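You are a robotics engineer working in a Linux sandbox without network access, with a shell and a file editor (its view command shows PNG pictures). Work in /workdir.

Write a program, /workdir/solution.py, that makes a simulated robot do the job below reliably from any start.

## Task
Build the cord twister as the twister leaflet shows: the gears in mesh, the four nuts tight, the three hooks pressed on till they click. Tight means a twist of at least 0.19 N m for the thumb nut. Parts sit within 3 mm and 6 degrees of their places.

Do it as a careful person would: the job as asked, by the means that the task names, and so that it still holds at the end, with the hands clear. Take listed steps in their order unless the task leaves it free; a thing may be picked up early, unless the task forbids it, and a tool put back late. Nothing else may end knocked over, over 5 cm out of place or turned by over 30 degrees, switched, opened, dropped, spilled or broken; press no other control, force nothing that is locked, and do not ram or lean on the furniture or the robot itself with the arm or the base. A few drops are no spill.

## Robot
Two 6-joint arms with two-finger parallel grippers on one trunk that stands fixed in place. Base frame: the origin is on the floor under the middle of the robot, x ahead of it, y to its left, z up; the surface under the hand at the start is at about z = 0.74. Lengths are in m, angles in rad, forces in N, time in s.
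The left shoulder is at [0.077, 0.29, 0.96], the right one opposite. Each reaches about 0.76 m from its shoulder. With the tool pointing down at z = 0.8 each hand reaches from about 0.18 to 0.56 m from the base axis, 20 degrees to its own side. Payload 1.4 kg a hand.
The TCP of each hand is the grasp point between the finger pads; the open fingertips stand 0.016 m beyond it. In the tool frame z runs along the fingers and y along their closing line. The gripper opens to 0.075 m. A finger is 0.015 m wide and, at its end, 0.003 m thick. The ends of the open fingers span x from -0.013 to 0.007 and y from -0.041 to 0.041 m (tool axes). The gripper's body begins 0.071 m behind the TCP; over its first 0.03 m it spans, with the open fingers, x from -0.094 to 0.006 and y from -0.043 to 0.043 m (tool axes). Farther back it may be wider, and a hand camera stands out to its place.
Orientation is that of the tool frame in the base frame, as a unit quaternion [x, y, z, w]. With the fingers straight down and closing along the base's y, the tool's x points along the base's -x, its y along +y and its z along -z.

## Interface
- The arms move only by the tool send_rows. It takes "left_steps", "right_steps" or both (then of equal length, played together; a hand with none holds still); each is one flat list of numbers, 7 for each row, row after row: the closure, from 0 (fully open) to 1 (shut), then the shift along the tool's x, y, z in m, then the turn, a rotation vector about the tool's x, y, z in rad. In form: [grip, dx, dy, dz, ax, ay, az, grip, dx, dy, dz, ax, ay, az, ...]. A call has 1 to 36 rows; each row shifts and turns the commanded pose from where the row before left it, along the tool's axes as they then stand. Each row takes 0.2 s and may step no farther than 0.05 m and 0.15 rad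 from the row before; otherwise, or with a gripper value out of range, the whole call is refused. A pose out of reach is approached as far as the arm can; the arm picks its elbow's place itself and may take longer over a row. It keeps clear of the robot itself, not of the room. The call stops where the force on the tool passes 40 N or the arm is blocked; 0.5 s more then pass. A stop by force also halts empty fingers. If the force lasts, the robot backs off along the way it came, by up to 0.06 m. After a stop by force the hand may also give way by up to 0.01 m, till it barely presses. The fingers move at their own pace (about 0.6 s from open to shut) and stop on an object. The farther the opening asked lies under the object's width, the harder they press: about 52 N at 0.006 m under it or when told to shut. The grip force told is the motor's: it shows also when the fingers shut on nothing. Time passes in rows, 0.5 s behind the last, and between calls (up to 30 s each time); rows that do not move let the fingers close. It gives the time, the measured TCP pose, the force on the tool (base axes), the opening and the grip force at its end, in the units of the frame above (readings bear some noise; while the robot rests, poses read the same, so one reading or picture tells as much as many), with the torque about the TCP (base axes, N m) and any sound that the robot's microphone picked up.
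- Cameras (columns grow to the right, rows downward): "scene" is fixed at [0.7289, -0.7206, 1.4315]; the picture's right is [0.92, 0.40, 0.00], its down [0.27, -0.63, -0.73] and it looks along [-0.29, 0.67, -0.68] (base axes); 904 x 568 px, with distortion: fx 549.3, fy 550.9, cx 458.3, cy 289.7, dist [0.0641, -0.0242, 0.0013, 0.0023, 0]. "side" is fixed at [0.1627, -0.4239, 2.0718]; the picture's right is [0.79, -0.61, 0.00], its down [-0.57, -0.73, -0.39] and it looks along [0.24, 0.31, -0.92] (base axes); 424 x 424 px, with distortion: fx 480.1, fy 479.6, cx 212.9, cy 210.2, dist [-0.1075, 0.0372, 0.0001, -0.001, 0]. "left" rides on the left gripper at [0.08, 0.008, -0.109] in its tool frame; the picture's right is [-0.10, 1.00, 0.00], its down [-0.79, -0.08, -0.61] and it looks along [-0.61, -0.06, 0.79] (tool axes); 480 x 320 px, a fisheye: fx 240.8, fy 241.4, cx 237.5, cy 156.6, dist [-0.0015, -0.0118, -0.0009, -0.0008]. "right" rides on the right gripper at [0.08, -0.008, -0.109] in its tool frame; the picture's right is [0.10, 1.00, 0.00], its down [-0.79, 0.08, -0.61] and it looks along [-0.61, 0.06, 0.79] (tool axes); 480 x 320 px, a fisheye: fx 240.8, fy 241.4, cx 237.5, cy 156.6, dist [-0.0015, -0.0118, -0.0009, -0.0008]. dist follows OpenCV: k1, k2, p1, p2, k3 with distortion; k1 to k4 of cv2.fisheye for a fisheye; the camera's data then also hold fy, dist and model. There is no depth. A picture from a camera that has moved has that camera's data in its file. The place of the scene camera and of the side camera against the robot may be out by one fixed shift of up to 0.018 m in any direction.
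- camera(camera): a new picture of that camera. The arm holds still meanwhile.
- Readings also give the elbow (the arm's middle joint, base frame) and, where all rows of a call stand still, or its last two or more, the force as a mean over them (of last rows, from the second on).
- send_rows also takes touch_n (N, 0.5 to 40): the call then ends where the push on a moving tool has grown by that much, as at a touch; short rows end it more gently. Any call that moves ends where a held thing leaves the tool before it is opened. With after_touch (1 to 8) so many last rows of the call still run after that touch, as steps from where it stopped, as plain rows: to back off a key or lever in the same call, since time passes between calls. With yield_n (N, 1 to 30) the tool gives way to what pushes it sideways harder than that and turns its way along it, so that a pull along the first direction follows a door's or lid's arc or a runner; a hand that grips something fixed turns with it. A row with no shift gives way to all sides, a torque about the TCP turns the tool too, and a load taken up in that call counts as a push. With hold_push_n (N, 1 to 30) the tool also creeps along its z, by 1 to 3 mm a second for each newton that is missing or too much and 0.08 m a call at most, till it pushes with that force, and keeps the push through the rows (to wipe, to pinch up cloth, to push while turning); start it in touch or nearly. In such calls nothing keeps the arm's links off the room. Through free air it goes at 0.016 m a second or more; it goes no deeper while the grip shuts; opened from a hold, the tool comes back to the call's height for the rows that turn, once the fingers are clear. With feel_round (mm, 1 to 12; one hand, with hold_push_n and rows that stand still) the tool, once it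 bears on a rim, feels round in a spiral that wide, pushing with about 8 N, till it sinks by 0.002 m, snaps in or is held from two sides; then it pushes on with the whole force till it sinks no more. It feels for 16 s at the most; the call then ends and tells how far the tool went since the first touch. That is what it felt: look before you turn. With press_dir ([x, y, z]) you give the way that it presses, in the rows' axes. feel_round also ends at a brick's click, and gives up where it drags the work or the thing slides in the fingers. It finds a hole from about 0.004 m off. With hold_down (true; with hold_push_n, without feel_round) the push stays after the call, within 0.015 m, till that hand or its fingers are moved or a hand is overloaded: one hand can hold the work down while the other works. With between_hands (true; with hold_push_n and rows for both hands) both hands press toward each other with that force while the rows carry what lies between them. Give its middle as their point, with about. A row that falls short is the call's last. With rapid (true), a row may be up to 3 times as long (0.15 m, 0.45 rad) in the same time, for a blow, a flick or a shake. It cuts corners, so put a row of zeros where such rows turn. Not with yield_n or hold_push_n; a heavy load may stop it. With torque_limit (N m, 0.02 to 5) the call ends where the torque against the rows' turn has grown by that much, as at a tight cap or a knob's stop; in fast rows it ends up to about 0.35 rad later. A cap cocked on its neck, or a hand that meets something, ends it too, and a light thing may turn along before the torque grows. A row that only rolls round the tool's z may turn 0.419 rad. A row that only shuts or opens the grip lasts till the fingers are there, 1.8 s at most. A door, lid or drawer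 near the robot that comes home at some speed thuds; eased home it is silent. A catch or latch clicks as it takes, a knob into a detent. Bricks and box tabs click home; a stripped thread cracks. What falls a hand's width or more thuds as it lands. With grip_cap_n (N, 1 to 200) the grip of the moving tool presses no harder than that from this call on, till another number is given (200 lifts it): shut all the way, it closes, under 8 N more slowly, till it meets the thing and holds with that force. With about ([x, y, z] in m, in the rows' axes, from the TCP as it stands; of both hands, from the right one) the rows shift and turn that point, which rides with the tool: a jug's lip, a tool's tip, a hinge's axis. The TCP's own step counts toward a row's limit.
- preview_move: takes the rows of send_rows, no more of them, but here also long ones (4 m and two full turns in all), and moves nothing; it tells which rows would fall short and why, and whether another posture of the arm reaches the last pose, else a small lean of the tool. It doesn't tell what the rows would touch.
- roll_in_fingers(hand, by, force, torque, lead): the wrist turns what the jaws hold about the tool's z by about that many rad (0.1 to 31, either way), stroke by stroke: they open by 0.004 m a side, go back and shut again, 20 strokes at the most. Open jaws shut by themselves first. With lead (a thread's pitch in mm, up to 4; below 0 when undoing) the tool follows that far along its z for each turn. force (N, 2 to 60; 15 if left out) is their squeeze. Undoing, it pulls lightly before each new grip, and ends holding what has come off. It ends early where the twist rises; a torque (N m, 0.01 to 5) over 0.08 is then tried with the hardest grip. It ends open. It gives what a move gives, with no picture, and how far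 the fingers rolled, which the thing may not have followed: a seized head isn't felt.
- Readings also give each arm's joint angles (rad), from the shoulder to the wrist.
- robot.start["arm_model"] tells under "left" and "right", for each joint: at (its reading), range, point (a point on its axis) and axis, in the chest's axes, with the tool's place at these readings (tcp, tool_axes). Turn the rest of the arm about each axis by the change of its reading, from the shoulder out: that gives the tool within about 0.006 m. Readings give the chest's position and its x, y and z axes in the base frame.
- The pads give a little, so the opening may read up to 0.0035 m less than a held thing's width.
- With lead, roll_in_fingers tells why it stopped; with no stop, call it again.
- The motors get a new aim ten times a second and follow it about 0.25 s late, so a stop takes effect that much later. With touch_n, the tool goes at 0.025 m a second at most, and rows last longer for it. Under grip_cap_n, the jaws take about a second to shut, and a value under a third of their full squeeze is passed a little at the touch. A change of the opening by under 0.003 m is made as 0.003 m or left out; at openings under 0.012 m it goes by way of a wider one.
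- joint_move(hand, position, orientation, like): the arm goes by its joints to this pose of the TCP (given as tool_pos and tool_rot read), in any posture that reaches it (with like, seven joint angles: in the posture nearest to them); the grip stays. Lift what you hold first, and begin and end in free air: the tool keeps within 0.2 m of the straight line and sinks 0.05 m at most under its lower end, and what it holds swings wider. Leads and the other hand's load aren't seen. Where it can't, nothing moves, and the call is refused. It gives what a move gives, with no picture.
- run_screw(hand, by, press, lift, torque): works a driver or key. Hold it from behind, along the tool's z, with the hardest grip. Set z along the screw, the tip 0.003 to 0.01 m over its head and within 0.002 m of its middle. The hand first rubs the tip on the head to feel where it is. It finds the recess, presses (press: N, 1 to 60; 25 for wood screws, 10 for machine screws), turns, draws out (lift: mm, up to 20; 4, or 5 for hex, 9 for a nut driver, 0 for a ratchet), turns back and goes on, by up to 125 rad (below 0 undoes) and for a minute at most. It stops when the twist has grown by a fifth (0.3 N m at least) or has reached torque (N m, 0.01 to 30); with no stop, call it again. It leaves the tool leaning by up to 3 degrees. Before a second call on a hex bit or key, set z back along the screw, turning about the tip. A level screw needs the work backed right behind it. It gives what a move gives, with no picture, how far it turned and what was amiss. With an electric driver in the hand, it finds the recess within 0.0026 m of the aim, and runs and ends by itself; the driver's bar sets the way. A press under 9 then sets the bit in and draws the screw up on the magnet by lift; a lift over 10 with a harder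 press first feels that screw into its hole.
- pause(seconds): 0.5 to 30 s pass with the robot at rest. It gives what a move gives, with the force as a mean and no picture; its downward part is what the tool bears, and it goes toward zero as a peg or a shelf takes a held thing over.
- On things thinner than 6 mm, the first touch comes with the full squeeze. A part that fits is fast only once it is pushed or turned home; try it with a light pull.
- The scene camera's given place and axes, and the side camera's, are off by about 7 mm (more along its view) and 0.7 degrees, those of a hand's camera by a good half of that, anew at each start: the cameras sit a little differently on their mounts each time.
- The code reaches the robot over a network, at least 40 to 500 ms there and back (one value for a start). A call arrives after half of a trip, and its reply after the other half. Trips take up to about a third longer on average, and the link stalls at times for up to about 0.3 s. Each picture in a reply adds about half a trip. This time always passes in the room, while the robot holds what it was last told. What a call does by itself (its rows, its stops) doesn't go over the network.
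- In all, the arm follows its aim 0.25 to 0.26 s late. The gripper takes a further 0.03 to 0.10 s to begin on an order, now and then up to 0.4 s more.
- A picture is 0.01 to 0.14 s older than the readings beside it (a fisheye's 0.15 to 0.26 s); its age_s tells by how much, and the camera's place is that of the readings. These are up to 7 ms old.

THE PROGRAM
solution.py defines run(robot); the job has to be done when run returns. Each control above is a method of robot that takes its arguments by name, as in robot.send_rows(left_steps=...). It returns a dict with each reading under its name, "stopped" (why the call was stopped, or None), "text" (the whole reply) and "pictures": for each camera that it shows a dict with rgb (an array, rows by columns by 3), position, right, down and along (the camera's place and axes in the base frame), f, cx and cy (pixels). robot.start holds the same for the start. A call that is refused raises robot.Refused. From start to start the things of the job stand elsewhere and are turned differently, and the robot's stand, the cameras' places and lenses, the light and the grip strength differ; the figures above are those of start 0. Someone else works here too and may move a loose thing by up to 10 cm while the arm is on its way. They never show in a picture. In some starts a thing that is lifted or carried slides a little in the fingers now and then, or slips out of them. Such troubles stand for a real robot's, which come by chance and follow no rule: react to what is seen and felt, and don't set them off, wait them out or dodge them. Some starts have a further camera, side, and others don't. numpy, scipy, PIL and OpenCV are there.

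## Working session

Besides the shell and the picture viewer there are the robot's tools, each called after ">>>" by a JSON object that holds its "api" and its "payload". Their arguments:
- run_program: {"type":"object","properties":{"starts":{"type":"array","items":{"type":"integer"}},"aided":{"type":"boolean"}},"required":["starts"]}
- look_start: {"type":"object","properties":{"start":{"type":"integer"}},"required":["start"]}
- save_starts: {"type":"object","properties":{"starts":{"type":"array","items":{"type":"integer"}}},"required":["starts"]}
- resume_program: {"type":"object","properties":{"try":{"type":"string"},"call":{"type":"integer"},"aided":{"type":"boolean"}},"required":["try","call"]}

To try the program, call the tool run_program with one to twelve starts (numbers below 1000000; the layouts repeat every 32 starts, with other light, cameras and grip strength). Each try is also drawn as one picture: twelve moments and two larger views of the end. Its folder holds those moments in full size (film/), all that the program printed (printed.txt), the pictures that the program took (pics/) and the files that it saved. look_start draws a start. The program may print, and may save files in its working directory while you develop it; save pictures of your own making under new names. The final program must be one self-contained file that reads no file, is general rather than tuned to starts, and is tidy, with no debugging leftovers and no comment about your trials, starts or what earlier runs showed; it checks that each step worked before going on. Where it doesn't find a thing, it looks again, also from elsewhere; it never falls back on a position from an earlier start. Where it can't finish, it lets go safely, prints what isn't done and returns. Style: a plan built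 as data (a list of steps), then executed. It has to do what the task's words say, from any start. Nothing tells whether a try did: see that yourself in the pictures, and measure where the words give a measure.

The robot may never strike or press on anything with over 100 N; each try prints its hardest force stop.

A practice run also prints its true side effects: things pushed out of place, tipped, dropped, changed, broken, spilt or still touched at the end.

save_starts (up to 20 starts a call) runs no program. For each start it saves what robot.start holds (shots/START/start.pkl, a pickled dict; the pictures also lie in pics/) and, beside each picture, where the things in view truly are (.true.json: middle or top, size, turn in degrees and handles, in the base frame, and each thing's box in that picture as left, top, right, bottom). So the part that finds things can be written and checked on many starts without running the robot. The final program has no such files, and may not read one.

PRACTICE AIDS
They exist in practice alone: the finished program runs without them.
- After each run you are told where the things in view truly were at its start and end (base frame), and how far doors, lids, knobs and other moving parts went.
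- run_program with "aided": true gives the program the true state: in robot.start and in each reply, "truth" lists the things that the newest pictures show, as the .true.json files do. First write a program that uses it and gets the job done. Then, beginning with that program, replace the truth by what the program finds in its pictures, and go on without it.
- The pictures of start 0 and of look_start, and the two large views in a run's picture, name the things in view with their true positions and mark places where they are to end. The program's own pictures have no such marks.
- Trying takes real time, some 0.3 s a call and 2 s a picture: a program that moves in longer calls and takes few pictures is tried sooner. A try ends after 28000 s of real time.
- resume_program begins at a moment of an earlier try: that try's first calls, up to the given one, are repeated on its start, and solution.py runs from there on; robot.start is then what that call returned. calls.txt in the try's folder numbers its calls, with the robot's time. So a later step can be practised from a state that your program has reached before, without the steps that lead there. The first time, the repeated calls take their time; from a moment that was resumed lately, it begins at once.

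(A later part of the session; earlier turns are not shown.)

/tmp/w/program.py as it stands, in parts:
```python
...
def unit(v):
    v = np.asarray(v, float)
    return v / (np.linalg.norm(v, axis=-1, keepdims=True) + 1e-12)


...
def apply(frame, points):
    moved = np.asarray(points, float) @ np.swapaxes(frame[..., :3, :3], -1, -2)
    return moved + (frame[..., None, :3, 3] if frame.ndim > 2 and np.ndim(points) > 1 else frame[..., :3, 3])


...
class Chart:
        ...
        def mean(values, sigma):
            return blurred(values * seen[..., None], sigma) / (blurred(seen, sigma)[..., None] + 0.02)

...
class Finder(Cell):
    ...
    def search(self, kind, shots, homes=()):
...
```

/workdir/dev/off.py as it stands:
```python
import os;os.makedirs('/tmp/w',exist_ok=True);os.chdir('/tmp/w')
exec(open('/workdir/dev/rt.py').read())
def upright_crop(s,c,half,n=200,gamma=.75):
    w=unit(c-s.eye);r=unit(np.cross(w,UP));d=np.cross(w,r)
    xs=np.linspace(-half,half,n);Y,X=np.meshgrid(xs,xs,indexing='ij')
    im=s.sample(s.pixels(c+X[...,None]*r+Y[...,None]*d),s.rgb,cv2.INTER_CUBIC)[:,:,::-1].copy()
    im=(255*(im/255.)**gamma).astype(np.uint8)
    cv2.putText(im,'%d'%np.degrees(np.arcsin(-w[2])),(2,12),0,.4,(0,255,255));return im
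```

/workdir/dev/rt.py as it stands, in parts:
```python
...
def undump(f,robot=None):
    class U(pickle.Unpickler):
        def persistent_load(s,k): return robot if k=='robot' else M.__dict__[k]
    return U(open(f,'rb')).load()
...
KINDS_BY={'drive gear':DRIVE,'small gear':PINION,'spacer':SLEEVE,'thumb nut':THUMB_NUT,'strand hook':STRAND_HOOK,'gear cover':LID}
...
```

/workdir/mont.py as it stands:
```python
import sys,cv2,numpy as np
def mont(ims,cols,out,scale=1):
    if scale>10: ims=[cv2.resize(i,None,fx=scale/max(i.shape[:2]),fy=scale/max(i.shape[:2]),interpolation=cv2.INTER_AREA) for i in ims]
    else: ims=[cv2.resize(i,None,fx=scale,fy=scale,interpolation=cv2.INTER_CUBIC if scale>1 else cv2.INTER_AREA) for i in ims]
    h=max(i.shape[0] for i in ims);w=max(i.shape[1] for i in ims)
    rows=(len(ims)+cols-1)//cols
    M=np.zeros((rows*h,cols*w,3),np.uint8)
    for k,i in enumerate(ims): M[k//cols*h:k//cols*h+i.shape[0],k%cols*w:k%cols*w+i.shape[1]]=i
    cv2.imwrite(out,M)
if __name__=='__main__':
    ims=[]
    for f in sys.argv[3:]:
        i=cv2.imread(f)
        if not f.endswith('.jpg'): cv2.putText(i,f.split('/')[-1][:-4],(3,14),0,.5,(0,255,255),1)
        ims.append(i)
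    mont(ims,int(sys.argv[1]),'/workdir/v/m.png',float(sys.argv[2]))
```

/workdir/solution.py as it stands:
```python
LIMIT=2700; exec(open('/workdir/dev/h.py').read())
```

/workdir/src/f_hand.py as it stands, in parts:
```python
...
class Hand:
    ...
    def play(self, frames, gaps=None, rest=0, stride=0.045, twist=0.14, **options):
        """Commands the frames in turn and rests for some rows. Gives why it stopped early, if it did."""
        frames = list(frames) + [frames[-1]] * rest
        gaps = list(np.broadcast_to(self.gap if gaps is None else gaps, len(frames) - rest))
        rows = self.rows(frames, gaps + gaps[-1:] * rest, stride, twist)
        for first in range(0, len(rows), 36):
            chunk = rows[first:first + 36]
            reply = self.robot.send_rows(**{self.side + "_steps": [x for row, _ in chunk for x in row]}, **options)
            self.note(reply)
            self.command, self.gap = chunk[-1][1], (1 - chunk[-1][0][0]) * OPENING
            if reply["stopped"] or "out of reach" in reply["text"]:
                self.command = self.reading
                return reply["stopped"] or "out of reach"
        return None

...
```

```bash
cd /workdir && cat > dev/lg.sh <<'E'
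#!/bin/bash
# lg.sh run_start from_cp to_cp [width]
awk -v a="== checkpoint $2 " -v b="== checkpoint $3 " 'index($0,a)==1{p=1} index($0,b)==1{p=0} p' /workdir/runs/$1/log.txt | grep -v "^#" | sed 's/  */ /g; s/\[ /[/g; s/ \]/]/g' | cut -c1-${4:-170}
E
chmod +x dev/lg.sh; dev/lg.sh 032_start13 10 11 | head -60; for s in 2 7 8 10 13 16; do grep "== check" runs/032_start$s/log.txt | awk '{printf "%s:%s ",$3,$(NF-2)}'; echo; done
```

```text
== checkpoint 10 call 408 put the cover on real 734 cpu 71
 PLAN cover at [565. -104. 775.] spots 0 0.2s -> left cost 0.5 w 22 tilt 45>45 final True to [534. 120. 814.]
 track84 COVER sc 0.75 sh 0.87 moved [2.1 -0. 4.4]mm [-0.6 -0.3 0.6]deg sd [0.2 0.1 0.2] at [567. -104.1 768.4]
 track85 COVER sc 0.71 sh 0.94 moved [0.4 1.1 0.3]mm [0. 0. 0.1]deg sd [0.2 0.1 0.1] at [567.4 -103. 768.7]
 track86 COVER sc 0.73 sh 0.95 moved [-0.3 0.3 -0.]mm [-0. 0. -0.]deg sd [0.2 0.1 0.1] at [567.1 -102.7 768.7]
 INSPECT ov87 sc 0.77 sh 0.87 moved [-2.5 0.1 -2.4]mm [0.9 -0.2 1.2]deg at [12.4 0.1 21.3] tilt 0.2 TRUE [5. -3. -6.] tilt 1 yaw -91.0
 INSPECT ov88 sc 0.69 sh 0.87 moved [-0. 0. -0.1]mm [0.1 -0.1 0.1]deg at [12.4 0.1 21.2] tilt 1.4 TRUE [7. -6. -2.] tilt 2 yaw -90.0
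 SIGHT [0.9 0.5 0.5]mm [-0.1 -0. 0.1]deg [0.3 0.2 0.4]
 INSPECT ov89 sc 0.67 sh 0.86 moved [-0.1 -0. 0.1]mm [0.1 -0.1 0.1]deg at [12.3 0.1 21.2] tilt 0.2 TRUE [7. -7. -2.] tilt 1 yaw -90.0
 SIGHT [1.1 0.7 0.4]mm [-0. -0. 0.]deg [0.3 0.3 0.4]
 LINED [-0.9 0. 29.9]mm [0.2 0.2 -0.1]deg
 TAP cover blocked free [-0.5 0.3 0.3] [0.1 0.1 -0.1] end [-0.5 0.3 0.3] tilt 44
 TAP cover blocked free [2.4 -1.4 0.2] [-0.4 -0.8 0.] end [2.4 -1.4 0.2] tilt 45
 INSPECT ov90 sc 0.67 sh 0.86 moved [0.1 0. -0.1]mm [0.5 0.4 0.6]deg at [12.4 0.1 21.1] tilt 0.5 TRUE [7. -5. -2.] tilt 1 yaw -91.0
 SIGHT [0.5 -0.7 0.7]mm [0. -0. 0.1]deg [0.3 0.2 0.4]
 LINED [-0.3 0.9 30.1]mm [0.2 -0. -0.3]deg
 TAP cover blocked free [3.3 -2.6 -0.3] [-0.5 -0.9 0.1] end [3.3 -2.6 -0.3] tilt 46
 TAP cover blocked free [2.6 -1.3 -0.4] [-0.4 -0.8 0.2] end [2.6 -1.3 -0.4] tilt 46
 TAP cover blocked free [1.8 -0.3 -0.6] [-0.2 -0.6 0.2] end [1.8 -0.3 -0.6] tilt 45
 TAP cover blocked free [2.9 -1.7 -0.3] [-0.4 -1. 0.2] end [2.9 -1.7 -0.3] tilt 46
 TAP cover blocked free [2.7 -1.7 -0.1] [-0.5 -1.5 -0.1] end [2.7 -1.7 -0.1] tilt 46
 TAP cover blocked free [1.4 -0.8 1.7] [-0.1 -0.4 -0.] end [1.4 -0.8 1.7] tilt 45
 INSPECT ov91 sc 0.44 sh 0.86 moved [0.2 0. 0.1]mm [-0.1 0.3 0.3]deg at [12.7 0.1 21.2] tilt 0.5 TRUE [7. -5. -2.] tilt 2 yaw -93.0
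 SIGHT [0.8 -0.3 0.8]mm [0. -0. 0.]deg [0.3 0.2 0.4]
 LINED [-0.2 0.5 29.4]mm [0.4 0. -0.1]deg
 TAP cover blocked free [1.7 -1. 0.8] [0.2 -0.6 -0.1] end [1.7 -1. 0.8] tilt 45
 TAP cover blocked free [3.3 -0.7 -0.5] [-0.4 -1.2 0.2] end [3.3 -0.7 -0.5] tilt 46
 TAP cover blocked free [2.4 -1.8 -0.3] [-0.5 -1.3 -0.] end [2.4 -1.8 -0.3] tilt 46
 TAP cover blocked free [3.3 -1.5 -0.2] [-0.3 -1.4 -0.1] end [3.3 -1.5 -0.2] tilt 46
 TAP cover blocked free [1.8 -0.5 0.9] [-0. -0.7 -0.1] end [1.8 -0.5 0.9] tilt 46
 TAP cover blocked free [2.9 -0.7 -0.3] [-0.2 -1.4 0.1] end [2.9 -0.7 -0.3] tilt 46
 INSPECT ov92 sc 0.43 sh 0.86 moved [0.2 -0. -0.1]mm [-0.1 0. 0.]deg at [12.8 0.1 21.1] tilt 0.2 TRUE [8. -5. -1.] tilt 1 yaw -94.0
 SIGHT [0.6 -0.7 0.8]mm [0. -0.1 0.1]deg [0.3 0.2 0.4]
 LINED [-1. -0.1 29.2]mm [0.3 -0.1 -0.1]deg
 TAP cover blocked free [3. -1. -0.3] [-0.3 -1.3 0.] end [3. -1. -0.3] tilt 46
 TAP cover blocked free [3. -1.3 -0.5] [-0.3 -1.4 -0.2] end [3. -0.7 -1.3] tilt 46
 TAP cover blocked free [3.4 -1.4 -0.5] [-0.3 -1.3 0.] end [3.4 -1.4 -0.5] tilt 46
 TAP cover blocked free [2.2 -0.6 0.8] [-0.1 -0.8 0.1] end [2.2 -0.6 0.8] tilt 46
 TAP cover blocked free [3.8 -1.3 -0.3] [-0.3 -1.4 -0.1] end [3.8 -1.3 -0.3] tilt 46
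 TAP cover blocked free [2.6 -0.8 0.1] [-0.3 -0.9 -0.] end [2.6 -0.8 0.1] tilt 46
 INSPECT ov93 sc 0.41 sh 0.86 moved [-0. -0. -0.1]mm [-0.2 0.1 -0.1]deg at [12.8 0.1 21.] tilt 0.3 TRUE [8. -6. -2.] tilt 2 yaw -94.0
 SIGHT [0.8 -0.3 0.9]mm [-0. -0.1 0.]deg [0.4 0.3 0.4]
 LINED [-0.9 0.2 29.8]mm [0.2 -0.3 -0.1]deg
 TAP cover blocked free [1.4 -1.1 0.8] [0.1 -0.5 -0.1] end [1.4 -1.1 0.8] tilt 46
 TAP cover blocked free [3. -1.1 -0.2] [-0.2 -1.1 -0.1] end [3. -1.1 -0.2] tilt 46
 TAP cover blocked free [2.4 -0.6 0.9] [0. -0.5 -0.1] end [2.4 -0.6 0.9] tilt 46
 TAP cover blocked free [3.7 -0.8 -0.9] [-0.2 -1.6 0.] end [3.7 -0.8 -0.9] tilt 47
 TAP cover blocked free [3. -1.4 -0.1] [-0.2 -1.6 -0.2] end [3. -1.4 -0.1] tilt 47
 TAP cover blocked free [2.1 -1.4 -0.] [-0.2 -1.2 -0.2] end [2.1 -1.4 -0.] tilt 46
!!! put the cover on: the cover does not go into its place
 INSPECT ov94 sc 0.38 sh 0.86 moved [-0.1 -0. -0.]mm [-0.1 0.2 0.]deg at [12.8 0.1 21.] tilt 0.3 TRUE [7. -6. -2.] tilt 2 yaw -95.0
 IDENT ov[95, 96] cover at [479. 404. 776.] asked [478. 403. 776.] sc 0.77 tilt 13.0 head 90.0 1.6s TRUE [8. -7. -1.] tilt 14 yaw -54.0
 PLAN cover at [479. 404. 779.] spots 0 0.2s -> left cost 0.3 w 22 tilt -2>-15 final True to [534. 120. 814.]
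 track97 COVER sc 0.76 sh 0.92 moved [-3.3 1.6 -3.]mm [-0.5 0. 0.4]deg sd [0.1 0.2 0.3] at [475.6 403.1 764.9]
 track98 COVER sc 0.70 sh 0.90 moved [-0.1 0. 0.1]mm [-0.1 -0. 0.]deg sd [0.1 0.1 0.2] at [475.5 403.1 765.]
 track99 COVER sc 0.73 sh 0.87 moved [-0.1 -0.3 -0.]mm [-0.1 -0. 0.]deg sd [0.1 0.1 0.2] at [475.4 402.8 765.]
 INSPECT ov100 sc 0.79 sh 0.75 moved [-0.5 0.1 -0.3]mm [-0.2 0.2 0.1]deg at [-8. 0.1 24.8] tilt 14.0 TRUE [10. -9. -1.] tilt 14 yaw -54.0
 INSPECT ov101 sc 0.82 sh 0.75 moved [0. 0. 0.]mm [0. 0.2 0.1]deg at [-7.9 0.1 24.8] tilt 0.6 TRUE [6. -7. -3.] tilt 1 yaw -90.0
 SIGHT [-0. -0. 0.]mm [0. 0. 0.]deg [1.5 1.5 1.5]
 LINED [0.2 -0.3 29.6]mm [-0.2 0.1 0.]deg
0:0 1:65 2:326 3:366 4:402 5:441 6:501 7:564 8:622 9:683 10:741 11:905 12:967 13:1147 14:1182 15:1384 16:1430 17:1646 18:1689 19:1914 20:2426 21:2528 
0:0 1:67 2:318 3:692 4:780 5:823 6:867 7:917 8:962 9:1009 10:1058 11:1099 12:1139 13:1337 14:1373 15:1785 16:1839 17:2077 18:2120 
0:0 1:60 2:301 3:341 4:375 5:442 6:563 7:618 8:672 9:726 10:788 11:1286 12:1323 13:1788 13e:13e 
0:0 1:72 2:325 3:369 4:407 5:440 6:474 7:529 8:596 9:662 10:718 11:761 12:893 13:1129 14:1271 15:1656 16:1696 17:1961 18:2007 19:2405 20:2511 21:2582 21e:21e 
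0:0 1:68 2:316 3:363 4:404 5:440 6:482 7:540 8:609 9:681 10:734 11:1125 12:1159 13:1384 14:1442 15:2060 16:2104 17:2419 18:2461 
0:0 1:68 2:373 3:415 4:446 5:482 6:517 7:587 8:647 9:698 10:739 11:779 12:1166 13:1388 14:1436 15:1996 16:2035 17:2254 18:2292 19:2519 
```

```bash
cd /workdir && awk '/== checkpoint 10 /{p=1} p' runs/032_start13/log.txt | sed -n 22,62p | cut -c1-150 | sed 's/send_rows//; s/ w=.*//'; python mont.py 3 420 runs/032_start13/ov/{086,089,091,093,101}.jpg runs/032_start8/ov/$(awk '/== checkpoint 10 /{p=1} p' runs/032_start8/log.txt | grep -m2 INSPECT | tail -1 | sed 's/.*ov\([0-9]*\).*/\1/' | xargs printf %03d).jpg
```

```text
#424 camera left
  INSPECT ov88 sc 0.69 sh 0.87 moved [-0.   0.  -0.1]mm [ 0.1 -0.1  0.1]deg at [12.4  0.1 21.2] tilt 1.4 TRUE [ 7. -6. -2.] tilt 2 yaw -90.0
  SIGHT [0.9 0.5 0.5]mm [-0.1 -0.   0.1]deg [0.3 0.2 0.4]
#425 t=767.9  l 3  p=[534.3 114.  873.9] F=[-0.2, -0.2, -2.3] T=[0.0, 0.01, 0.0]
#426 camera left
  INSPECT ov89 sc 0.67 sh 0.86 moved [-0.1 -0.   0.1]mm [ 0.1 -0.1  0.1]deg at [12.3  0.1 21.2] tilt 0.2 TRUE [ 7. -7. -2.] tilt 1 yaw -90.0
  SIGHT [1.1 0.7 0.4]mm [-0. -0.  0.]deg [0.3 0.3 0.4]
  LINED [-0.9  0.  29.9]mm [ 0.2  0.2 -0.1]deg
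#427 t=770.0  l 3  p=[535.  113.2 872.8] F=[0.0, 0.0, -1.4] T=[0.02, -0.04, 0.0]
#428 t=771.4  l 3  p=[534.7 114.2 870. ] F=[-0.4, -0.2, -1.8] T=[0.04, -0.01, 0.02]
#429 t=772.9  l 3  p=[534.7 114.3 867.5] F=[0.4, -0.3, -0.9] T=[0.0, 0.02, 0.0]
#430 t=774.3  l 3  p=[534.9 115.3 865.1] F=[-1.0, 0.1, -2.5] T=[0.02, 0.0, -0.02]
#431 t=775.7  l 3  p=[534.7 114.3 864.6] F=[-2.3, 1.0, 2.8] T=[0.14, -0.11, 0.14]
  TAP cover blocked free [-0.5  0.3  0.3] [ 0.1  0.1 -0.1] end [-0.5  0.3  0.3] tilt 44
#432 t=777.1  l 3  p=[535.4 114.5 872.4] F=[-1.0, 0.4, -1.9] T=[0.03, 0.03, 0.0]
#433 t=778.6  l 3  p=[534.7 115.2 871.7] F=[0.7, -0.9, -1.2] T=[-0.02, 0.06, 0.0]
#434 t=780.0  l 3  p=[535.  114.3 870.2] F=[-0.6, 0.0, -1.3] T=[0.04, -0.02, -0.02]
#435 t=781.5  l 3  p=[535.4 113.7 867.8] F=[-0.2, 0.3, -1.2] T=[0.01, 0.02, 0.01]
#436 t=782.9  l 3  p=[535.5 113.8 865.4] F=[0.6, 0.2, -1.4] T=[0.02, -0.03, 0.01]
#437 t=784.3  l 3  p=[536.3 113.7 864.3] F=[-0.1, 0.5, 1.7] T=[0.06, 0.15, 0.02]
#438 t=785.8  l 3  p=[537.1 112.8 864.5] F=[-0.6, -0.6, 2.6] T=[0.02, 0.14, 0.01]
  TAP cover blocked free [ 2.4 -1.4  0.2] [-0.4 -0.8  0. ] end [ 2.4 -1.4  0.2] tilt 45
#439 t=787.6  l 5  p=[534.1 114.4 873.6] F=[0.3, -0.8, -2.3] T=[0.0, -0.01, 0.01]
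#440 camera left
  INSPECT ov90 sc 0.67 sh 0.86 moved [ 0.1  0.  -0.1]mm [0.5 0.4 0.6]deg at [12.4  0.1 21.1] tilt 0.5 TRUE [ 7. -5. -2.] tilt 1 yaw -91.0
  SIGHT [ 0.5 -0.7  0.7]mm [ 0.  -0.   0.1]deg [0.3 0.2 0.4]
#441 t=789.6  l 3  p=[534.1 113.4 874.4] F=[0.7, -0.1, -2.2] T=[0.03, 0.02, -0.02]
  LINED [-0.3  0.9 30.1]mm [ 0.2 -0.  -0.3]deg
#442 t=791.0  l 3  p=[533.6 113.6 872.6] F=[0.1, -0.1, -0.7] T=[0.01, 0.02, -0.03]
#443 t=792.5  l 3  p=[533.9 113.2 869.5] F=[-0.9, -0.3, -1.7] T=[0.0, 0.07, -0.01]
#444 t=793.9  l 3  p=[534.2 111.9 867.7] F=[0.3, 0.9, -0.3] T=[0.03, 0.01, 0.04]
#445 t=795.4  l 3  p=[535.2 112.1 865.4] F=[0.5, 0.2, -0.3] T=[0.01, 0.02, 0.02]
#446 t=796.8  l 3  p=[536.4 111.5 864.6] F=[-0.2, 0.2, 2.0] T=[-0.03, 0.19, 0.01]
#447 t=798.2  l 3  p=[537.2 110.1 864.3] F=[-0.8, 0.0, 3.0] T=[-0.05, 0.23, 0.01]
  TAP cover blocked free [ 3.3 -2.6 -0.3] [-0.5 -0.9  0.1] end [ 3.3 -2.6 -0.3] tilt 46
#448 t=799.7  l 3  p=[535.7 113.8 873.3] F=[1.6, -0.1, -1.8] T=[-0.01, -0.01, 0.02]
#449 t=801.1  l 3  p=[535.3 113.4 872.4] F=[1.0, 0.2, -1.4] T=[0.0, 0.0, -0.02]
#450 t=802.6  l 3  p=[534.7 113.  870.2] F=[-1.1, -0.1, -1.2] T=[0.0, -0.01, 0.0]
#451 t=804.1  l 3  p=[535.5 112.6 866.8] F=[0.2, 0.5, -1.2] T=[-0.03, 0.01, 0.0]
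#452 t=805.5  l 3  p=[536.  112.6 865.3] F=[-1.7, 1.2, 0.1] T=[-0.08, -0.05, -0.03]
#453 t=806.9  l 3  p=[535.9 112.3 864.4] F=[-1.4, 1.6, 2.1] T=[0.0, 0.15, 0.02]
```

View /workdir/v/m.png

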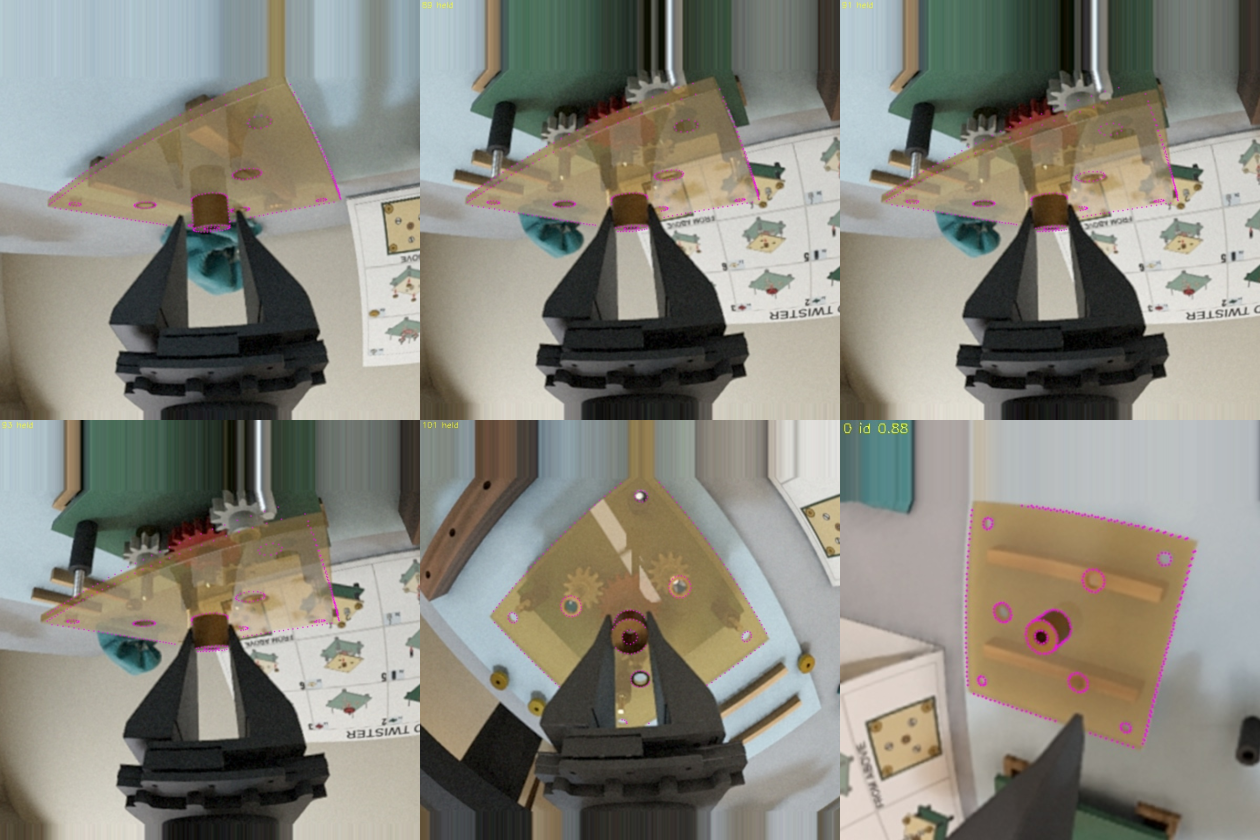

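```bash
cd /workdir && cat > dev/t42.py <<'E'
exec(open('/workdir/dev/off.py').read())
import re
run=sys.argv[1]
def vec(s): return np.array([float(x) for x in s.split()])
for d in sorted(glob.glob(f'/workdir/runs/{run}_start*')):
    fs=sorted(glob.glob(d+'/ins/*.pkl'))
    if len(fs)<12: continue
    cps=sorted(glob.glob(d+'/cp_*.pkl'),key=os.path.getmtime);b=undump(cps[-1])
    T=undump(fs[-1])[4]
    g=[]
    for p in b.parts:
        if p.seat and p.kind in (SLEEVE,DRIVE,PINION):
            c=apply(b.base.frame,p.seat.place)
            t=[np.array(t['centre']) for t in T if KINDS_BY.get(t['name']) is p.kind]
            if t:
                t=min(t,key=lambda t:np.linalg.norm((t-c)[:2]))
                if np.linalg.norm((t-c)[:2])<.015: g.append((t-c)[:2])
    g=np.mean(g,0)*1e3 if g else np.zeros(2)
    print(d[-8:],'g',g.round(1))
    L=[l for l in open(d+'/log.txt') if not l.startswith('#')];last=None;k=0
    for i,l in enumerate(L):
        if l.startswith('== check'): k=0
        m=re.search(r'INSPECT ov(\d+) sc (\S+).*TRUE \[(.*?)\]',l)
        if m: last=(int(m[1]),float(m[2]),vec(m[3]))
        m=re.search(r'SIGHT \[(.*?)\]mm \[.*?\]deg \[(.*?)\]',l)
        if m: s=vec(m[1]);sd=vec(m[2])
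        if 'LINED' in l:
            k+=1
            taps=[]
            for x in L[i+1:]:
                if 'TAP' not in x: break
                taps.append(x)
            if k>2 or not taps: continue
            load,kind,shot,others,T=undump(f'{d}/ins/{last[0]:03d}.pkl')
            c=apply(shot.tool,load.middle);t=min((np.array(t['centre']) for t in T if KINDS_BY.get(t['name']) is kind),key=lambda t:np.linalg.norm(t-c))
            e=(t-c)[:2]*1e3-g+s[:2];u=unit((c-shot.eye)[:2]);el=np.degrees(np.arcsin(-unit(c-shot.eye)[2]))
            fr=vec(re.search(r'free \[(.*?)\]',taps[0])[1])
            print(f'  {kind.name[-6:]:6} r{k} sc {last[1]:.2f} el {el:3.0f} e_along {e@u:5.1f} e_side {np.cross(np.r_[u,0],np.r_[e,0])[2]:5.1f} ez {(t-c)[2]*1e3+s[2]:4.1f} s {s[:2]@u:4.1f} {np.cross(np.r_[u,0],np.r_[s[:2],0])[2]:4.1f} sd {sd[:2].max():.1f}',''.join('I' if ' IN ' in x else 'x' for x in taps))
E
python dev/t42.py 032 2>&1 | grep -v " r2 .* I$" | cut -c1-110
```

```text
_start10 g [-8.1  2.3]
  e gear r1 sc 0.61 el  26 e_along  -1.8 e_side  -0.9 ez -1.2 s  0.7  1.2 sd 0.2 I
  l gear r1 sc 0.64 el  27 e_along  -0.6 e_side  -1.8 ez -0.0 s  0.9 -0.0 sd 0.2 I
  l gear r1 sc 0.70 el  40 e_along  -0.3 e_side  -1.8 ez -0.8 s -0.1 -1.2 sd 0.2 I
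  l gear r1 sc 0.65 el  35 e_along   0.0 e_side  -1.5 ez -1.0 s  0.3 -0.0 sd 0.2 I
  spacer r1 sc 0.96 el   8 e_along  -3.1 e_side  -0.2 ez -0.5 s  0.8  0.7 sd 1.1 I
  spacer r1 sc 0.77 el  20 e_along  -4.4 e_side  -0.6 ez  0.5 s -0.7 -0.6 sd 0.5 I
  spacer r1 sc 0.57 el  27 e_along  -3.0 e_side   0.6 ez  0.5 s  1.5  0.3 sd 0.3 I
  spacer r1 sc 0.62 el  44 e_along  -3.4 e_side   0.3 ez  3.0 s -0.7  0.9 sd 0.4 I
  cover  r1 sc 0.69 el  25 e_along  -1.4 e_side   1.0 ez -1.5 s -0.6 -0.2 sd 1.1 I
  mb nut r1 sc 0.73 el  22 e_along  -3.2 e_side  -1.1 ez  2.2 s  1.1  1.3 sd 0.2 xx
  mb nut r2 sc 0.70 el  22 e_along  -3.7 e_side  -0.6 ez  1.7 s  1.4  1.1 sd 0.2 xxxxI
  mb nut r1 sc 0.65 el  17 e_along   0.5 e_side   0.3 ez -0.3 s -0.0 -0.2 sd 0.3 xx
  mb nut r2 sc 0.59 el  17 e_along   0.8 e_side   0.0 ez  0.6 s  0.2 -0.8 sd 0.3 xxxxxx
  mb nut r1 sc 0.58 el  26 e_along  -0.4 e_side   0.4 ez  1.6 s  1.7  1.1 sd 0.3 I
  mb nut r1 sc 0.64 el  42 e_along  -1.1 e_side   1.5 ez  3.7 s -1.5  1.0 sd 0.4 I
  hook   r1 sc 0.59 el -26 e_along  -2.8 e_side  -0.5 ez  0.1 s -0.8 -1.0 sd 0.8 I
  hook   r1 sc 0.54 el  83 e_along   0.4 e_side  -0.5 ez  2.5 s -0.7 -0.9 sd 0.2 I
_start13 g [ 6.  -5.1]
  e gear r1 sc 0.63 el  37 e_along  -0.3 e_side   0.2 ez -0.8 s -0.5  0.5 sd 0.2 I
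  l gear r1 sc 0.68 el  40 e_along   0.5 e_side  -0.5 ez -0.4 s  0.4  0.9 sd 0.2 I
  l gear r1 sc 0.76 el  49 e_along   1.9 e_side   0.7 ez -2.1 s -1.0 -1.3 sd 0.2 I
  l gear r1 sc 0.70 el  44 e_along   1.4 e_side  -0.2 ez -1.8 s -0.4 -0.5 sd 0.2 I
  spacer r1 sc 0.66 el  37 e_along  -0.0 e_side   0.2 ez  1.7 s  3.1 -0.4 sd 0.5 I
  spacer r1 sc 0.81 el  24 e_along  -1.3 e_side  -0.7 ez  0.1 s  0.5  0.8 sd 1.0 I
  spacer r1 sc 0.58 el  35 e_along  -1.7 e_side   0.7 ez  2.1 s -1.2  0.2 sd 0.4 I
  spacer r1 sc 0.72 el  30 e_along  -1.6 e_side   1.1 ez  0.0 s  0.0  2.2 sd 0.4 I
  cover  r1 sc 0.67 el  13 e_along   2.2 e_side   0.2 ez -1.2 s  0.6  1.2 sd 0.3 xx
  cover  r2 sc 0.67 el  13 e_along   1.9 e_side   0.6 ez -1.5 s  0.8 -0.3 sd 0.3 xxxxxx
  mb nut r1 sc 0.81 el  30 e_along   1.1 e_side  -0.3 ez  1.4 s  0.1  0.9 sd 0.2 I
  mb nut r1 sc 0.65 el  12 e_along  -1.1 e_side  -0.0 ez  1.0 s -0.8  1.2 sd 0.4 xx
  mb nut r1 sc 0.42 el  56 e_along  -0.2 e_side   0.2 ez  2.2 s -2.7 -0.9 sd 0.4 I
  mb nut r1 sc 0.65 el  31 e_along  -1.6 e_side   0.9 ez  1.5 s -1.1  2.4 sd 0.4 I
_start16 g [11.5 -2.1]
  e gear r1 sc 0.67 el  47 e_along  -0.4 e_side  -0.4 ez  0.4 s -0.2  0.4 sd 0.2 I
  l gear r1 sc 0.73 el  50 e_along   1.3 e_side  -0.4 ez -1.8 s  0.8  0.9 sd 0.2 I
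  l gear r1 sc 0.68 el  58 e_along   0.4 e_side  -0.3 ez -1.5 s -1.3 -0.3 sd 0.1 I
  l gear r1 sc 0.71 el  59 e_along   0.8 e_side   0.2 ez -2.0 s -0.7 -0.5 sd 0.2 I
  spacer r1 sc 0.63 el  47 e_along  -2.3 e_side  -0.8 ez  1.9 s  1.0 -0.6 sd 0.4 xx
  spacer r1 sc 0.70 el  34 e_along  -3.3 e_side  -0.1 ez  0.6 s  1.7  0.1 sd 0.6 I
  spacer r1 sc 0.50 el  58 e_along  -1.3 e_side  -0.4 ez  1.2 s -2.0 -0.4 sd 0.2 I
  spacer r1 sc 0.58 el  56 e_along  -1.8 e_side   0.0 ez  2.3 s -0.4 -0.4 sd 0.3 I
  cover  r1 sc 0.78 el  29 e_along  -0.5 e_side  -0.4 ez -1.7 s -0.4  0.0 sd 1.1 I
  mb nut r1 sc 0.68 el  57 e_along  -1.2 e_side  -1.6 ez  2.7 s -1.3 -1.8 sd 0.1 xx
  mb nut r2 sc 0.67 el  57 e_along  -1.5 e_side  -0.2 ez  2.0 s -1.6 -0.5 sd 0.1 xxxxxx
  mb nut r1 sc 0.68 el  42 e_along  -0.9 e_side  -0.3 ez  1.8 s  2.7  0.2 sd 0.2 xx
  mb nut r1 sc 0.49 el  58 e_along  -1.1 e_side   0.3 ez  3.3 s -2.0  0.3 sd 0.3 I
  mb nut r1 sc 0.69 el  28 e_along  -3.4 e_side   0.1 ez  1.7 s -0.2  0.1 sd 0.3 I
  hook   r1 sc 0.52 el -22 e_along  -3.8 e_side   2.1 ez  0.4 s -1.6 -0.2 sd 0.8 xx
  hook   r2 sc 0.53 el -23 e_along  -3.4 e_side   1.7 ez -0.1 s -1.6  0.1 sd 0.6 xxxxxx
2_start2 g [3.7 0.2]
  e gear r1 sc 0.72 el  44 e_along  -0.2 e_side  -0.7 ez -0.2 s -0.9  0.6 sd 0.2 I
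  l gear r1 sc 0.70 el  40 e_along   1.7 e_side  -0.0 ez -0.8 s -0.3  1.8 sd 0.2 I
  l gear r1 sc 0.72 el  53 e_along   0.5 e_side  -1.0 ez -0.8 s -1.6 -1.0 sd 0.2 xI
  l gear r1 sc 0.80 el  49 e_along   1.9 e_side  -0.6 ez -1.9 s -0.2 -0.1 sd 0.2 xx
  l gear r2 sc 0.77 el  49 e_along   2.6 e_side  -0.4 ez -2.2 s -0.1 -1.8 sd 0.2 xI
  spacer r1 sc 0.76 el  33 e_along  -3.0 e_side  -0.5 ez  1.6 s  0.0 -0.0 sd 0.5 I
  spacer r1 sc 0.80 el  29 e_along  -2.5 e_side  -0.2 ez  0.8 s  0.9  0.0 sd 0.5 I
  spacer r1 sc 0.95 el   9 e_along  -2.6 e_side   0.1 ez -0.4 s  0.4 -0.1 sd 1.2 I
  spacer r1 sc 0.61 el  26 e_along  -3.2 e_side  -0.6 ez  1.2 s  0.1 -0.3 sd 0.4 I
  cover  r1 sc 0.74 el  17 e_along   1.6 e_side  -0.5 ez -1.0 s  0.8  1.2 sd 0.4 xx
  cover  r2 sc 0.74 el  16 e_along   1.5 e_side  -0.3 ez -1.3 s  0.8  0.8 sd 0.5 xxxxxx
  mb nut r1 sc 0.69 el  32 e_along  -1.9 e_side  -0.6 ez  2.3 s -0.7 -0.3 sd 0.2 xx
  mb nut r2 sc 0.68 el  31 e_along  -2.1 e_side  -0.1 ez  1.9 s -0.4 -0.6 sd 0.2 xI
  mb nut r1 sc 0.72 el  25 e_along  -0.9 e_side  -0.3 ez  0.8 s  0.0  0.7 sd 0.3 I
  mb nut r1 sc 0.63 el  13 e_along  -0.1 e_side  -0.4 ez  0.5 s -0.6 -0.7 sd 0.4 I
  mb nut r1 sc 0.58 el  29 e_along  -2.5 e_side  -0.7 ez  1.9 s -1.6 -0.1 sd 0.4 I
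  hook   r1 sc 0.75 el -18 e_along   0.6 e_side  -0.1 ez  2.4 s -0.8  1.5 sd 0.6 xx
  hook   r2 sc 0.75 el -19 e_along  -1.5 e_side  -0.6 ez  1.7 s -2.6 -1.0 sd 0.5 xxxxxx
  hook   r1 sc 0.63 el  42 e_along  -0.1 e_side  -1.2 ez  3.4 s -1.2 -1.3 sd 0.2 I
  hook   r1 sc 0.59 el -21 e_along  -0.6 e_side   1.2 ez  0.4 s  0.5 -0.2 sd 1.1 xx
  hook   r2 sc 0.41 el -19 e_along  -1.1 e_side  -0.1 ez  2.3 s -1.5 -1.6 sd 1.1 xxI
2_start5 g [-3.   4.1]
  e gear r1 sc 0.67 el  44 e_along  -0.1 e_side  -0.4 ez -0.1 s -0.3  1.3 sd 0.2 I
  l gear r1 sc 0.77 el  48 e_along   1.2 e_side   0.3 ez -1.2 s -0.7  0.8 sd 0.2 I
  l gear r1 sc 0.73 el  56 e_along   1.0 e_side  -0.5 ez -1.9 s -1.7  0.6 sd 0.2 I
  l gear r1 sc 0.74 el  52 e_along   1.8 e_side  -0.7 ez -1.7 s -1.3  0.6 sd 0.2 I
  spacer r1 sc 0.58 el  49 e_along  -2.3 e_side  -0.8 ez  3.5 s -1.2  0.6 sd 0.3 I
  spacer r1 sc 0.65 el  41 e_along  -1.5 e_side  -0.6 ez  1.1 s -0.0  0.6 sd 0.5 I
  spacer r1 sc 0.64 el  42 e_along  -2.8 e_side  -1.0 ez  2.8 s -0.9  1.6 sd 0.4 xx
  spacer r2 sc 0.62 el  41 e_along  -3.2 e_side  -0.9 ez  3.6 s -0.4  0.8 sd 0.4 xI
  spacer r1 sc 0.26 el  49 e_along  -1.6 e_side   1.0 ez  1.6 s -0.4  1.8 sd 0.3 I
  cover  r1 sc 0.68 el  34 e_along   1.4 e_side   1.0 ez -1.6 s  0.3 -0.4 sd 0.4 I
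  mb nut r1 sc 0.61 el  54 e_along   0.6 e_side  -0.0 ez  2.0 s  1.2  0.7 sd 0.1 I
2_start7 g [1.5 2.2]
  e gear r1 sc 0.81 el   0 e_along   2.7 e_side  -0.3 ez -0.0 s  0.9  0.0 sd 0.3 xx
  e gear r2 sc 0.78 el  -1 e_along   2.6 e_side   0.3 ez -0.3 s  0.8 -0.4 sd 0.3 xxxxxx
  l gear r1 sc 0.67 el  45 e_along   0.6 e_side  -0.4 ez -1.4 s -0.3  0.7 sd 0.2 xx
  l gear r2 sc 0.69 el  45 e_along   0.3 e_side   0.2 ez -1.8 s -0.2 -0.4 sd 0.2 xxxI
  l gear r1 sc 0.74 el  54 e_along  -0.0 e_side  -0.8 ez -1.7 s -1.3 -0.6 sd 0.2 I
  l gear r1 sc 0.76 el  54 e_along  -0.2 e_side  -0.3 ez -1.7 s -1.0  0.3 sd 0.2 I
  spacer r1 sc 0.71 el  34 e_along  -2.9 e_side  -0.6 ez  1.4 s -0.3 -0.1 sd 0.5 I
  spacer r1 sc 0.73 el  35 e_along  -3.1 e_side  -1.0 ez  0.5 s  0.9  0.5 sd 0.8 I
  spacer r1 sc 0.50 el  56 e_along  -3.3 e_side  -1.5 ez  3.8 s -1.6  0.2 sd 0.3 I
  spacer r1 sc 0.39 el  40 e_along  -1.7 e_side   1.5 ez  1.0 s -0.5  0.2 sd 0.4 I
  cover  r1 sc 0.75 el  24 e_along   0.2 e_side   1.6 ez -0.8 s  0.6 -2.9 sd 0.4 I
  mb nut r1 sc 0.66 el  23 e_along  -2.6 e_side   1.1 ez  1.2 s  0.4  1.4 sd 0.3 I
  mb nut r1 sc 0.76 el  32 e_along  -0.9 e_side   1.2 ez  1.1 s  1.3  2.0 sd 0.3 I
  mb nut r1 sc 0.68 el  22 e_along   0.6 e_side  -0.3 ez  0.4 s  1.2 -2.3 sd 0.3 xI
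  mb nut r1 sc 0.59 el  41 e_along   0.9 e_side   0.4 ez  0.9 s -0.3 -2.2 sd 0.3 I
2_start8 g [-2.5  1.1]
  e gear r1 sc 0.59 el  36 e_along  -1.4 e_side  -0.6 ez -0.8 s  0.4  1.6 sd 0.2 I
  l gear r1 sc 0.61 el  36 e_along  -0.0 e_side  -0.9 ez -0.6 s  0.1  2.6 sd 0.2 I
  l gear r1 sc 0.74 el  49 e_along   0.1 e_side  -1.4 ez -2.0 s -0.4 -0.1 sd 0.2 xx
  l gear r2 sc 0.78 el  48 e_along   1.1 e_side  -1.7 ez -1.3 s -0.3  1.1 sd 0.2 xxxI
  l gear r1 sc 0.71 el  45 e_along   0.8 e_side  -2.2 ez -2.1 s -0.0  1.6 sd 0.2 xx
  l gear r2 sc 0.71 el  45 e_along   0.9 e_side  -2.3 ez -2.1 s  0.3  0.4 sd 0.2 xxxxxx
  spacer r1 sc 0.78 el  28 e_along  -4.2 e_side  -1.7 ez  0.8 s  0.5  2.5 sd 0.5 I
  spacer r1 sc 0.83 el  22 e_along  -3.6 e_side  -2.3 ez -0.0 s  1.2  1.7 sd 0.7 I
  spacer r1 sc 0.90 el  -9 e_along   0.1 e_side   1.7 ez  1.2 s  0.0  0.0 sd 1.5 I
  spacer r1 sc 0.71 el  29 e_along  -3.0 e_side   1.2 ez  1.5 s -0.1  1.1 sd 0.4 I
  cover  r1 sc 0.68 el  14 e_along  -0.6 e_side   1.1 ez -0.5 s  0.3 -1.6 sd 0.4 xx
  cover  r2 sc 0.57 el  15 e_along  -0.2 e_side   1.0 ez -0.5 s  1.0  0.1 sd 0.9 xxxxxx
  mb nut r1 sc 0.68 el  87 e_along   1.9 e_side   0.6 ez  0.4 s  1.3 -2.5 sd 0.2 I
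  mb nut r1 sc 0.48 el  23 e_along   0.6 e_side  -0.9 ez  5.6 s  1.7  2.4 sd 0.4 I
```

```bash
cd /workdir && dev/lg.sh 032_start16 11 12 140 | head -26; echo; dev/lg.sh 032_start10 13 14 140 | head -32
```

```text
== checkpoint 11 call 476 set nut 1 on real 779 cpu 95
 PLAN thumb nut at [436. 49. 755.] spots 0 0.2s -> left cost 0.4 w 25 tilt 0>0 final True to [536. 225. 824.]
 track104 NUT sc 0.81 sh 1.00 moved [1.1 1.6 -1.3]mm [-0.1 -0.1 0.]deg sd [0.6 0.4 1.4] at [437.3 50.3 746.8]
 track105 NUT sc 0.81 sh 1.00 moved [-0.5 0.8 0.6]mm [0. -0.1 0.]deg sd [0.5 0.4 1.] at [436.7 51.1 747.3]
 track106 NUT sc 0.70 sh 1.00 moved [0.1 -0.3 0.2]mm [-0. 0.1 -0.]deg sd [0.5 0.4 0.8] at [436.9 50.8 747.6]
 INSPECT ov107 sc 0.79 sh 0.64 moved [0.3 0. 0.2]mm [0. 0.2 -3.1]deg at [0.5 0. 20.8] tilt 0.3 TRUE [11. -0. -0.] tilt 0 yaw -65.0
 INSPECT ov108 sc 0.68 sh 0.64 moved [-0. 0. 0.2]mm [0. -0.1 -0.1]deg at [0.5 0. 21.] tilt 0.4 TRUE [11. -2. 1.] tilt 0 yaw 55.0
 SIGHT [1.7 -1.4 1.5]mm [-0. -0.1 -0.]deg [0.1 0.1 0.3]
 LINED [-0.4 0.5 23.9]mm [0.1 0.2 0.3]deg
 TAP thumb nut blocked free [0.5 0. -0.2] [0.1 -0. 0.5] end [-0.9 -0.3 -4.5] tilt 0
 TAP thumb nut blocked free [0.6 -0.2 -0.6] [0. -0.1 0.5] end [0.5 -1. -5.1] tilt -1
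 INSPECT ov109 sc 0.67 sh 0.64 moved [-0. 0. 0.1]mm [0. -0.2 -0.3]deg at [0.4 0.1 21.1] tilt 0.3 TRUE [11. -2. 1.] tilt 0 yaw 56.0
 SIGHT [0.4 -1.6 0.9]mm [0.1 0. -0.1]deg [0.1 0.1 0.3]
 LINED [0.7 -0. 26.8]mm [0.1 -0.2 0.3]deg
 TAP thumb nut blocked free [-0.2 -0.1 1.] [0.1 0.1 0.2] end [0. -0.2 -4.7] tilt 0
 TAP thumb nut blocked free [-0.8 -0.3 0.3] [0. 0.2 0.2] end [0.1 -0.2 -4.3] tilt 0
 TAP thumb nut blocked free [-1.3 -0. -0.2] [0.1 0.3 0.2] end [-0.3 -0. -4.3] tilt 0
 TAP thumb nut blocked free [0.7 0.6 -0.7] [0.1 0.2 0.2] end [0.7 -0.2 -5.1] tilt 0
 TAP thumb nut blocked free [-0.4 -0.5 0.3] [-0. 0.3 0.] end [0.2 -0.1 -4.2] tilt 0
 TAP thumb nut blocked free [0.2 -0.3 1.5] [-0. -0. 0.] end [-1. -0.1 -4.5] tilt 0
 INSPECT ov110 sc 0.68 sh 0.64 moved [-0.1 -0. 0.]mm [0. -0.2 -0.6]deg at [0.3 0. 21.1] tilt 0.3 TRUE [12. -3. 2.] tilt 0 yaw 56.0
 SIGHT [0.9 -1.5 1.3]mm [0. -0.1 -0.]deg [0.1 0.1 0.3]
 LINED [-0.8 0.3 25.1]mm [0.1 0.1 0.2]deg
 TAP thumb nut blocked free [0.7 0.2 1.6] [0.1 -0.2 0.2] end [-0.2 -0.1 -4.7] tilt -1
 TAP thumb nut blocked free [-0.4 -0.3 1.5] [-0. -0.1 0.2] end [-0.1 -0.3 -4.9] tilt -1
 TAP thumb nut blocked free [-1.7 -0.1 -0.4] [-0.2 0. 0.2] end [-0.6 0. -4.8] tilt -1

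== checkpoint 13 call 579 set nut 2 on real 1129 cpu 77
 PLAN thumb nut at [387. -74. 755.] spots 0 0.2s -> right cost 0.9 w 25 tilt 40>40 final True to [608. -45. 824.]
 track97 NUT sc 0.74 sh 1.00 moved [-0.1 -1. -1.7]mm [-0. 0. -0.]deg sd [1. 0.8 0.7] at [386.8 -74.9 746.3]
 track98 NUT sc 0.63 sh 1.00 moved [0.2 -0.4 0.1]mm [0. 0.1 -0.]deg sd [0.8 0.7 0.4] at [387. -75.2 746.4]
 track99 NUT sc 0.59 sh 1.00 moved [-0.3 -0.4 -0.1]mm [0. 0.1 -0.]deg sd [0.8 0.7 0.3] at [386.7 -75.7 746.3]
 INSPECT ov100 sc 0.73 sh 0.72 moved [-1.2 0. -0.8]mm [-1.9 -0.2 -2.3]deg at [7.1 0. 17.3] tilt 0.5 TRUE [-7. 2. 1.] tilt 0 yaw 136.0
 INSPECT ov101 sc 0.65 sh 0.73 moved [0.1 -0.1 0.]mm [0.6 0.1 0.7]deg at [7.2 -0. 17.3] tilt 0.4 TRUE [-8. 3. -1.] tilt 0 yaw 127.0
 SIGHT [0.1 -0.2 0.8]mm [0.2 -0.3 0.1]deg [0.2 0.3 0.2]
 LINED [-0.7 0.6 25.3]mm [-0.1 0. 0.1]deg
 TAP thumb nut blocked free [0.5 -0.9 -0.4] [-0.1 -0.2 0.2] end [0.1 -0.4 -2.2] tilt 41
 TAP thumb nut blocked free [0.2 0.2 0.2] [-0.3 -0.1 0.2] end [-0.1 0.6 -2.2] tilt 41
 INSPECT ov102 sc 0.59 sh 0.73 moved [0.1 -0. -0.]mm [0.3 0.2 0.3]deg at [7.3 -0. 17.3] tilt 0.2 TRUE [-8. 3. -0.] tilt 1 yaw 127.0
 SIGHT [0.6 -0.6 1.1]mm [0.2 -0.4 0.1]deg [0.2 0.3 0.2]
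 LINED [-0.7 0.6 25.6]mm [-0.2 0.1 -0.1]deg
 TAP thumb nut blocked free [0.1 0.2 -0.1] [-0.1 -0. -0.2] end [-0.3 0. -3.1] tilt 41
 TAP thumb nut blocked free [0.1 0.4 -0.3] [-0.1 -0. -0.1] end [3.3 1.9 -2.3] tilt 42
 TAP thumb nut blocked free [0. 0.6 -0.4] [-0.1 -0. 0.] end [2.1 1.9 -2.3] tilt 42
 TAP thumb nut blocked free [-0.5 -0. 2.1] [-0.1 -0. -0.2] end [0. 0.1 -3.1] tilt 41
 TAP thumb nut blocked free [0.1 -0.6 -0.6] [-0.1 0. -0.2] end [0.5 -0.1 -3.5] tilt 41
 TAP thumb nut blocked free [-0.1 -0.2 0.8] [-0.1 0.1 -0.3] end [2.5 1.3 -2.5] tilt 42
 INSPECT ov103 sc 0.63 sh 0.70 moved [-0.1 -0. -0.]mm [0.8 0.2 0.9]deg at [7.2 -0.1 17.2] tilt 0.2 TRUE [-7. 3. -1.] tilt 0 yaw 127.0
 SIGHT [0.4 -0.3 1.]mm [0.2 -0.4 0.1]deg [0.2 0.3 0.2]
 LINED [0.2 0.3 26.4]mm [-0.2 -0. -0.2]deg
 TAP thumb nut blocked free [0. -0.5 0.3] [-0.1 0. -0.2] end [1.4 0.8 -2.1] tilt 41
 TAP thumb nut blocked free [0. 0.1 1.9] [-0.1 0. -0.1] end [3. 1.2 -1.9] tilt 42
 TAP thumb nut blocked free [-0.1 0.3 -0.7] [-0.1 0.1 -0.] end [-0.2 -0.1 -2.9] tilt 41
 TAP thumb nut IN free [-0.6 0.3 0.6] [-0.1 0. -0.1] end [0.8 0.1 -7.] tilt 41
 SLID True [-1.4 -0.3 6.1]mm [-0.1 -0.1 -0.2]deg rest 6.2
 SIGHT [0.1 0.3 0.8]mm [0.1 -0.4 0.1]deg [0.2 0.3 0.2]
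 GAUGE ov104 thumb nut h 5.9 sc 0.51 TRUE [-8. 3. 0.] tilt 0 yaw 127.0
```

```bash
cd /workdir && grep -n "feel" runs/030_start13/log.txt | cut -c1-620 | head -8; grep -ln "feel_round" dev/*.py runs/*/program.py 2>/dev/null | head; grep -n -B3 -A22 "feel_round" runs/030_start13/solution.py 2>/dev/null | head -60
```

```text
30:#228 t=483.1 send_rows l 3 {'hold_push_n': 8, 'feel_round': 5, 'press_dir': [0.422, -0.001, 0.906]} p=[580.  114.8 832.5] F=[-5.5, 1.3, 9.6] T=[0.01, 0.09, 0.0] w=6.5 g=52.2 the left tool went since the first touch: [0.0016, 0.0013, 0.0003]
63:#246 t=524.9 send_rows l 3 {'hold_push_n': 8, 'feel_round': 5, 'press_dir': [0.426, -0.001, 0.905]} p=[580.1 113.7 832.2] F=[-7.4, 1.5, 10.7] T=[0.04, 0.12, 0.0] w=6.5 g=52.3 the left tool went since the first touch: [0.0017, 0.0012, 0.0003]
97:#265 t=568.5 send_rows l 3 {'hold_push_n': 8, 'feel_round': 5, 'press_dir': [0.427, 0.0, 0.904]} p=[579.7 113.4 832.1] F=[-5.8, 1.6, 9.7] T=[0.05, 0.11, 0.02] w=6.5 g=52.2 the left tool went since the first touch: [0.0019, 0.0011, 0.0002]
131:#284 t=611.8 send_rows l 3 {'hold_push_n': 8, 'feel_round': 5, 'press_dir': [0.431, 0.001, 0.902]} p=[580.6 113.1 832.1] F=[-7.3, 1.8, 10.0] T=[0.04, 0.1, 0.0] w=6.5 g=51.6 the left tool went since the first touch: [0.0018, 0.001, 0.0003]
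163:#301 t=651.4 send_rows l 3 {'hold_push_n': 8, 'feel_round': 5, 'press_dir': [0.434, 0.0, 0.901]} p=[580.4 111.6 843.3] F=[-3.6, 0.8, 10.4] T=[-0.05, 0.13, -0.04] w=6.5 g=51.9 the left tool went since the first touch: [0.0022, 0.0012, -0.0002]
197:#320 t=681.6 send_rows l 3 {'hold_push_n': 8, 'feel_round': 5, 'press_dir': [0.437, 0.005, 0.9]} p=[577.9 110.7 834.4] F=[-0.5, -0.6, 1.4] T=[0.0, 0.02, 0.01] w=6.5 g=51.8 the left tool went since the first touch: [0.0029, 0.0003, -0.0109] | stopped in row 3 (left hand): it sank and bears again, or is held from two sides; the commanded pose is now the measured one
8-        hand.settle(shifted(tool,np.r_[off,0]*MM+(seat.depth+4*MM)*UP))
9-        say('OFF',off,pdiff(hand.frame,tool));top=hand.aim
10-        d=(hand.command[:3,:3].T@(hand.command[:3,:3]@hand.aim[:3,:3].T@-UP)).tolist()
11:        r=robot.send_rows(left_steps=[1,0,0,0,0,0,0]*3,hold_push_n=8,feel_round=5,press_dir=d);hand.note(r)
12-        say('FELT',pdiff(hand.frame,tool))
13-        r=robot.send_rows(left_steps=[1,0,0,0,0,0,0]*3);hand.note(r)
14-        say('REST',pdiff(hand.frame,tool));hand.command=hand.reading
15-        shot=hand.look();b.inspect(hand,shot);say('PART',pdiff(shot.tool@hand.load.frame,b.seat_frame(seat,b.sight_base(shot))))
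16-        hand.go([shifted(hand.aim,22*MM*UP)],rest=3,stride=.008);say('UP',pdiff(hand.frame,hand.aim))
17-        rr=hand.reading
18-        r=robot.joint_move(hand='left',position=rr[:3,3].tolist(),orientation=Rotation.from_matrix(rr[:3,:3]).as_quat().tolist());hand.note(r);hand.command=rr
19-        say('JM',pdiff(hand.frame,hand.aim))
20-exec(open('/workdir/dev/h.py').read())
```

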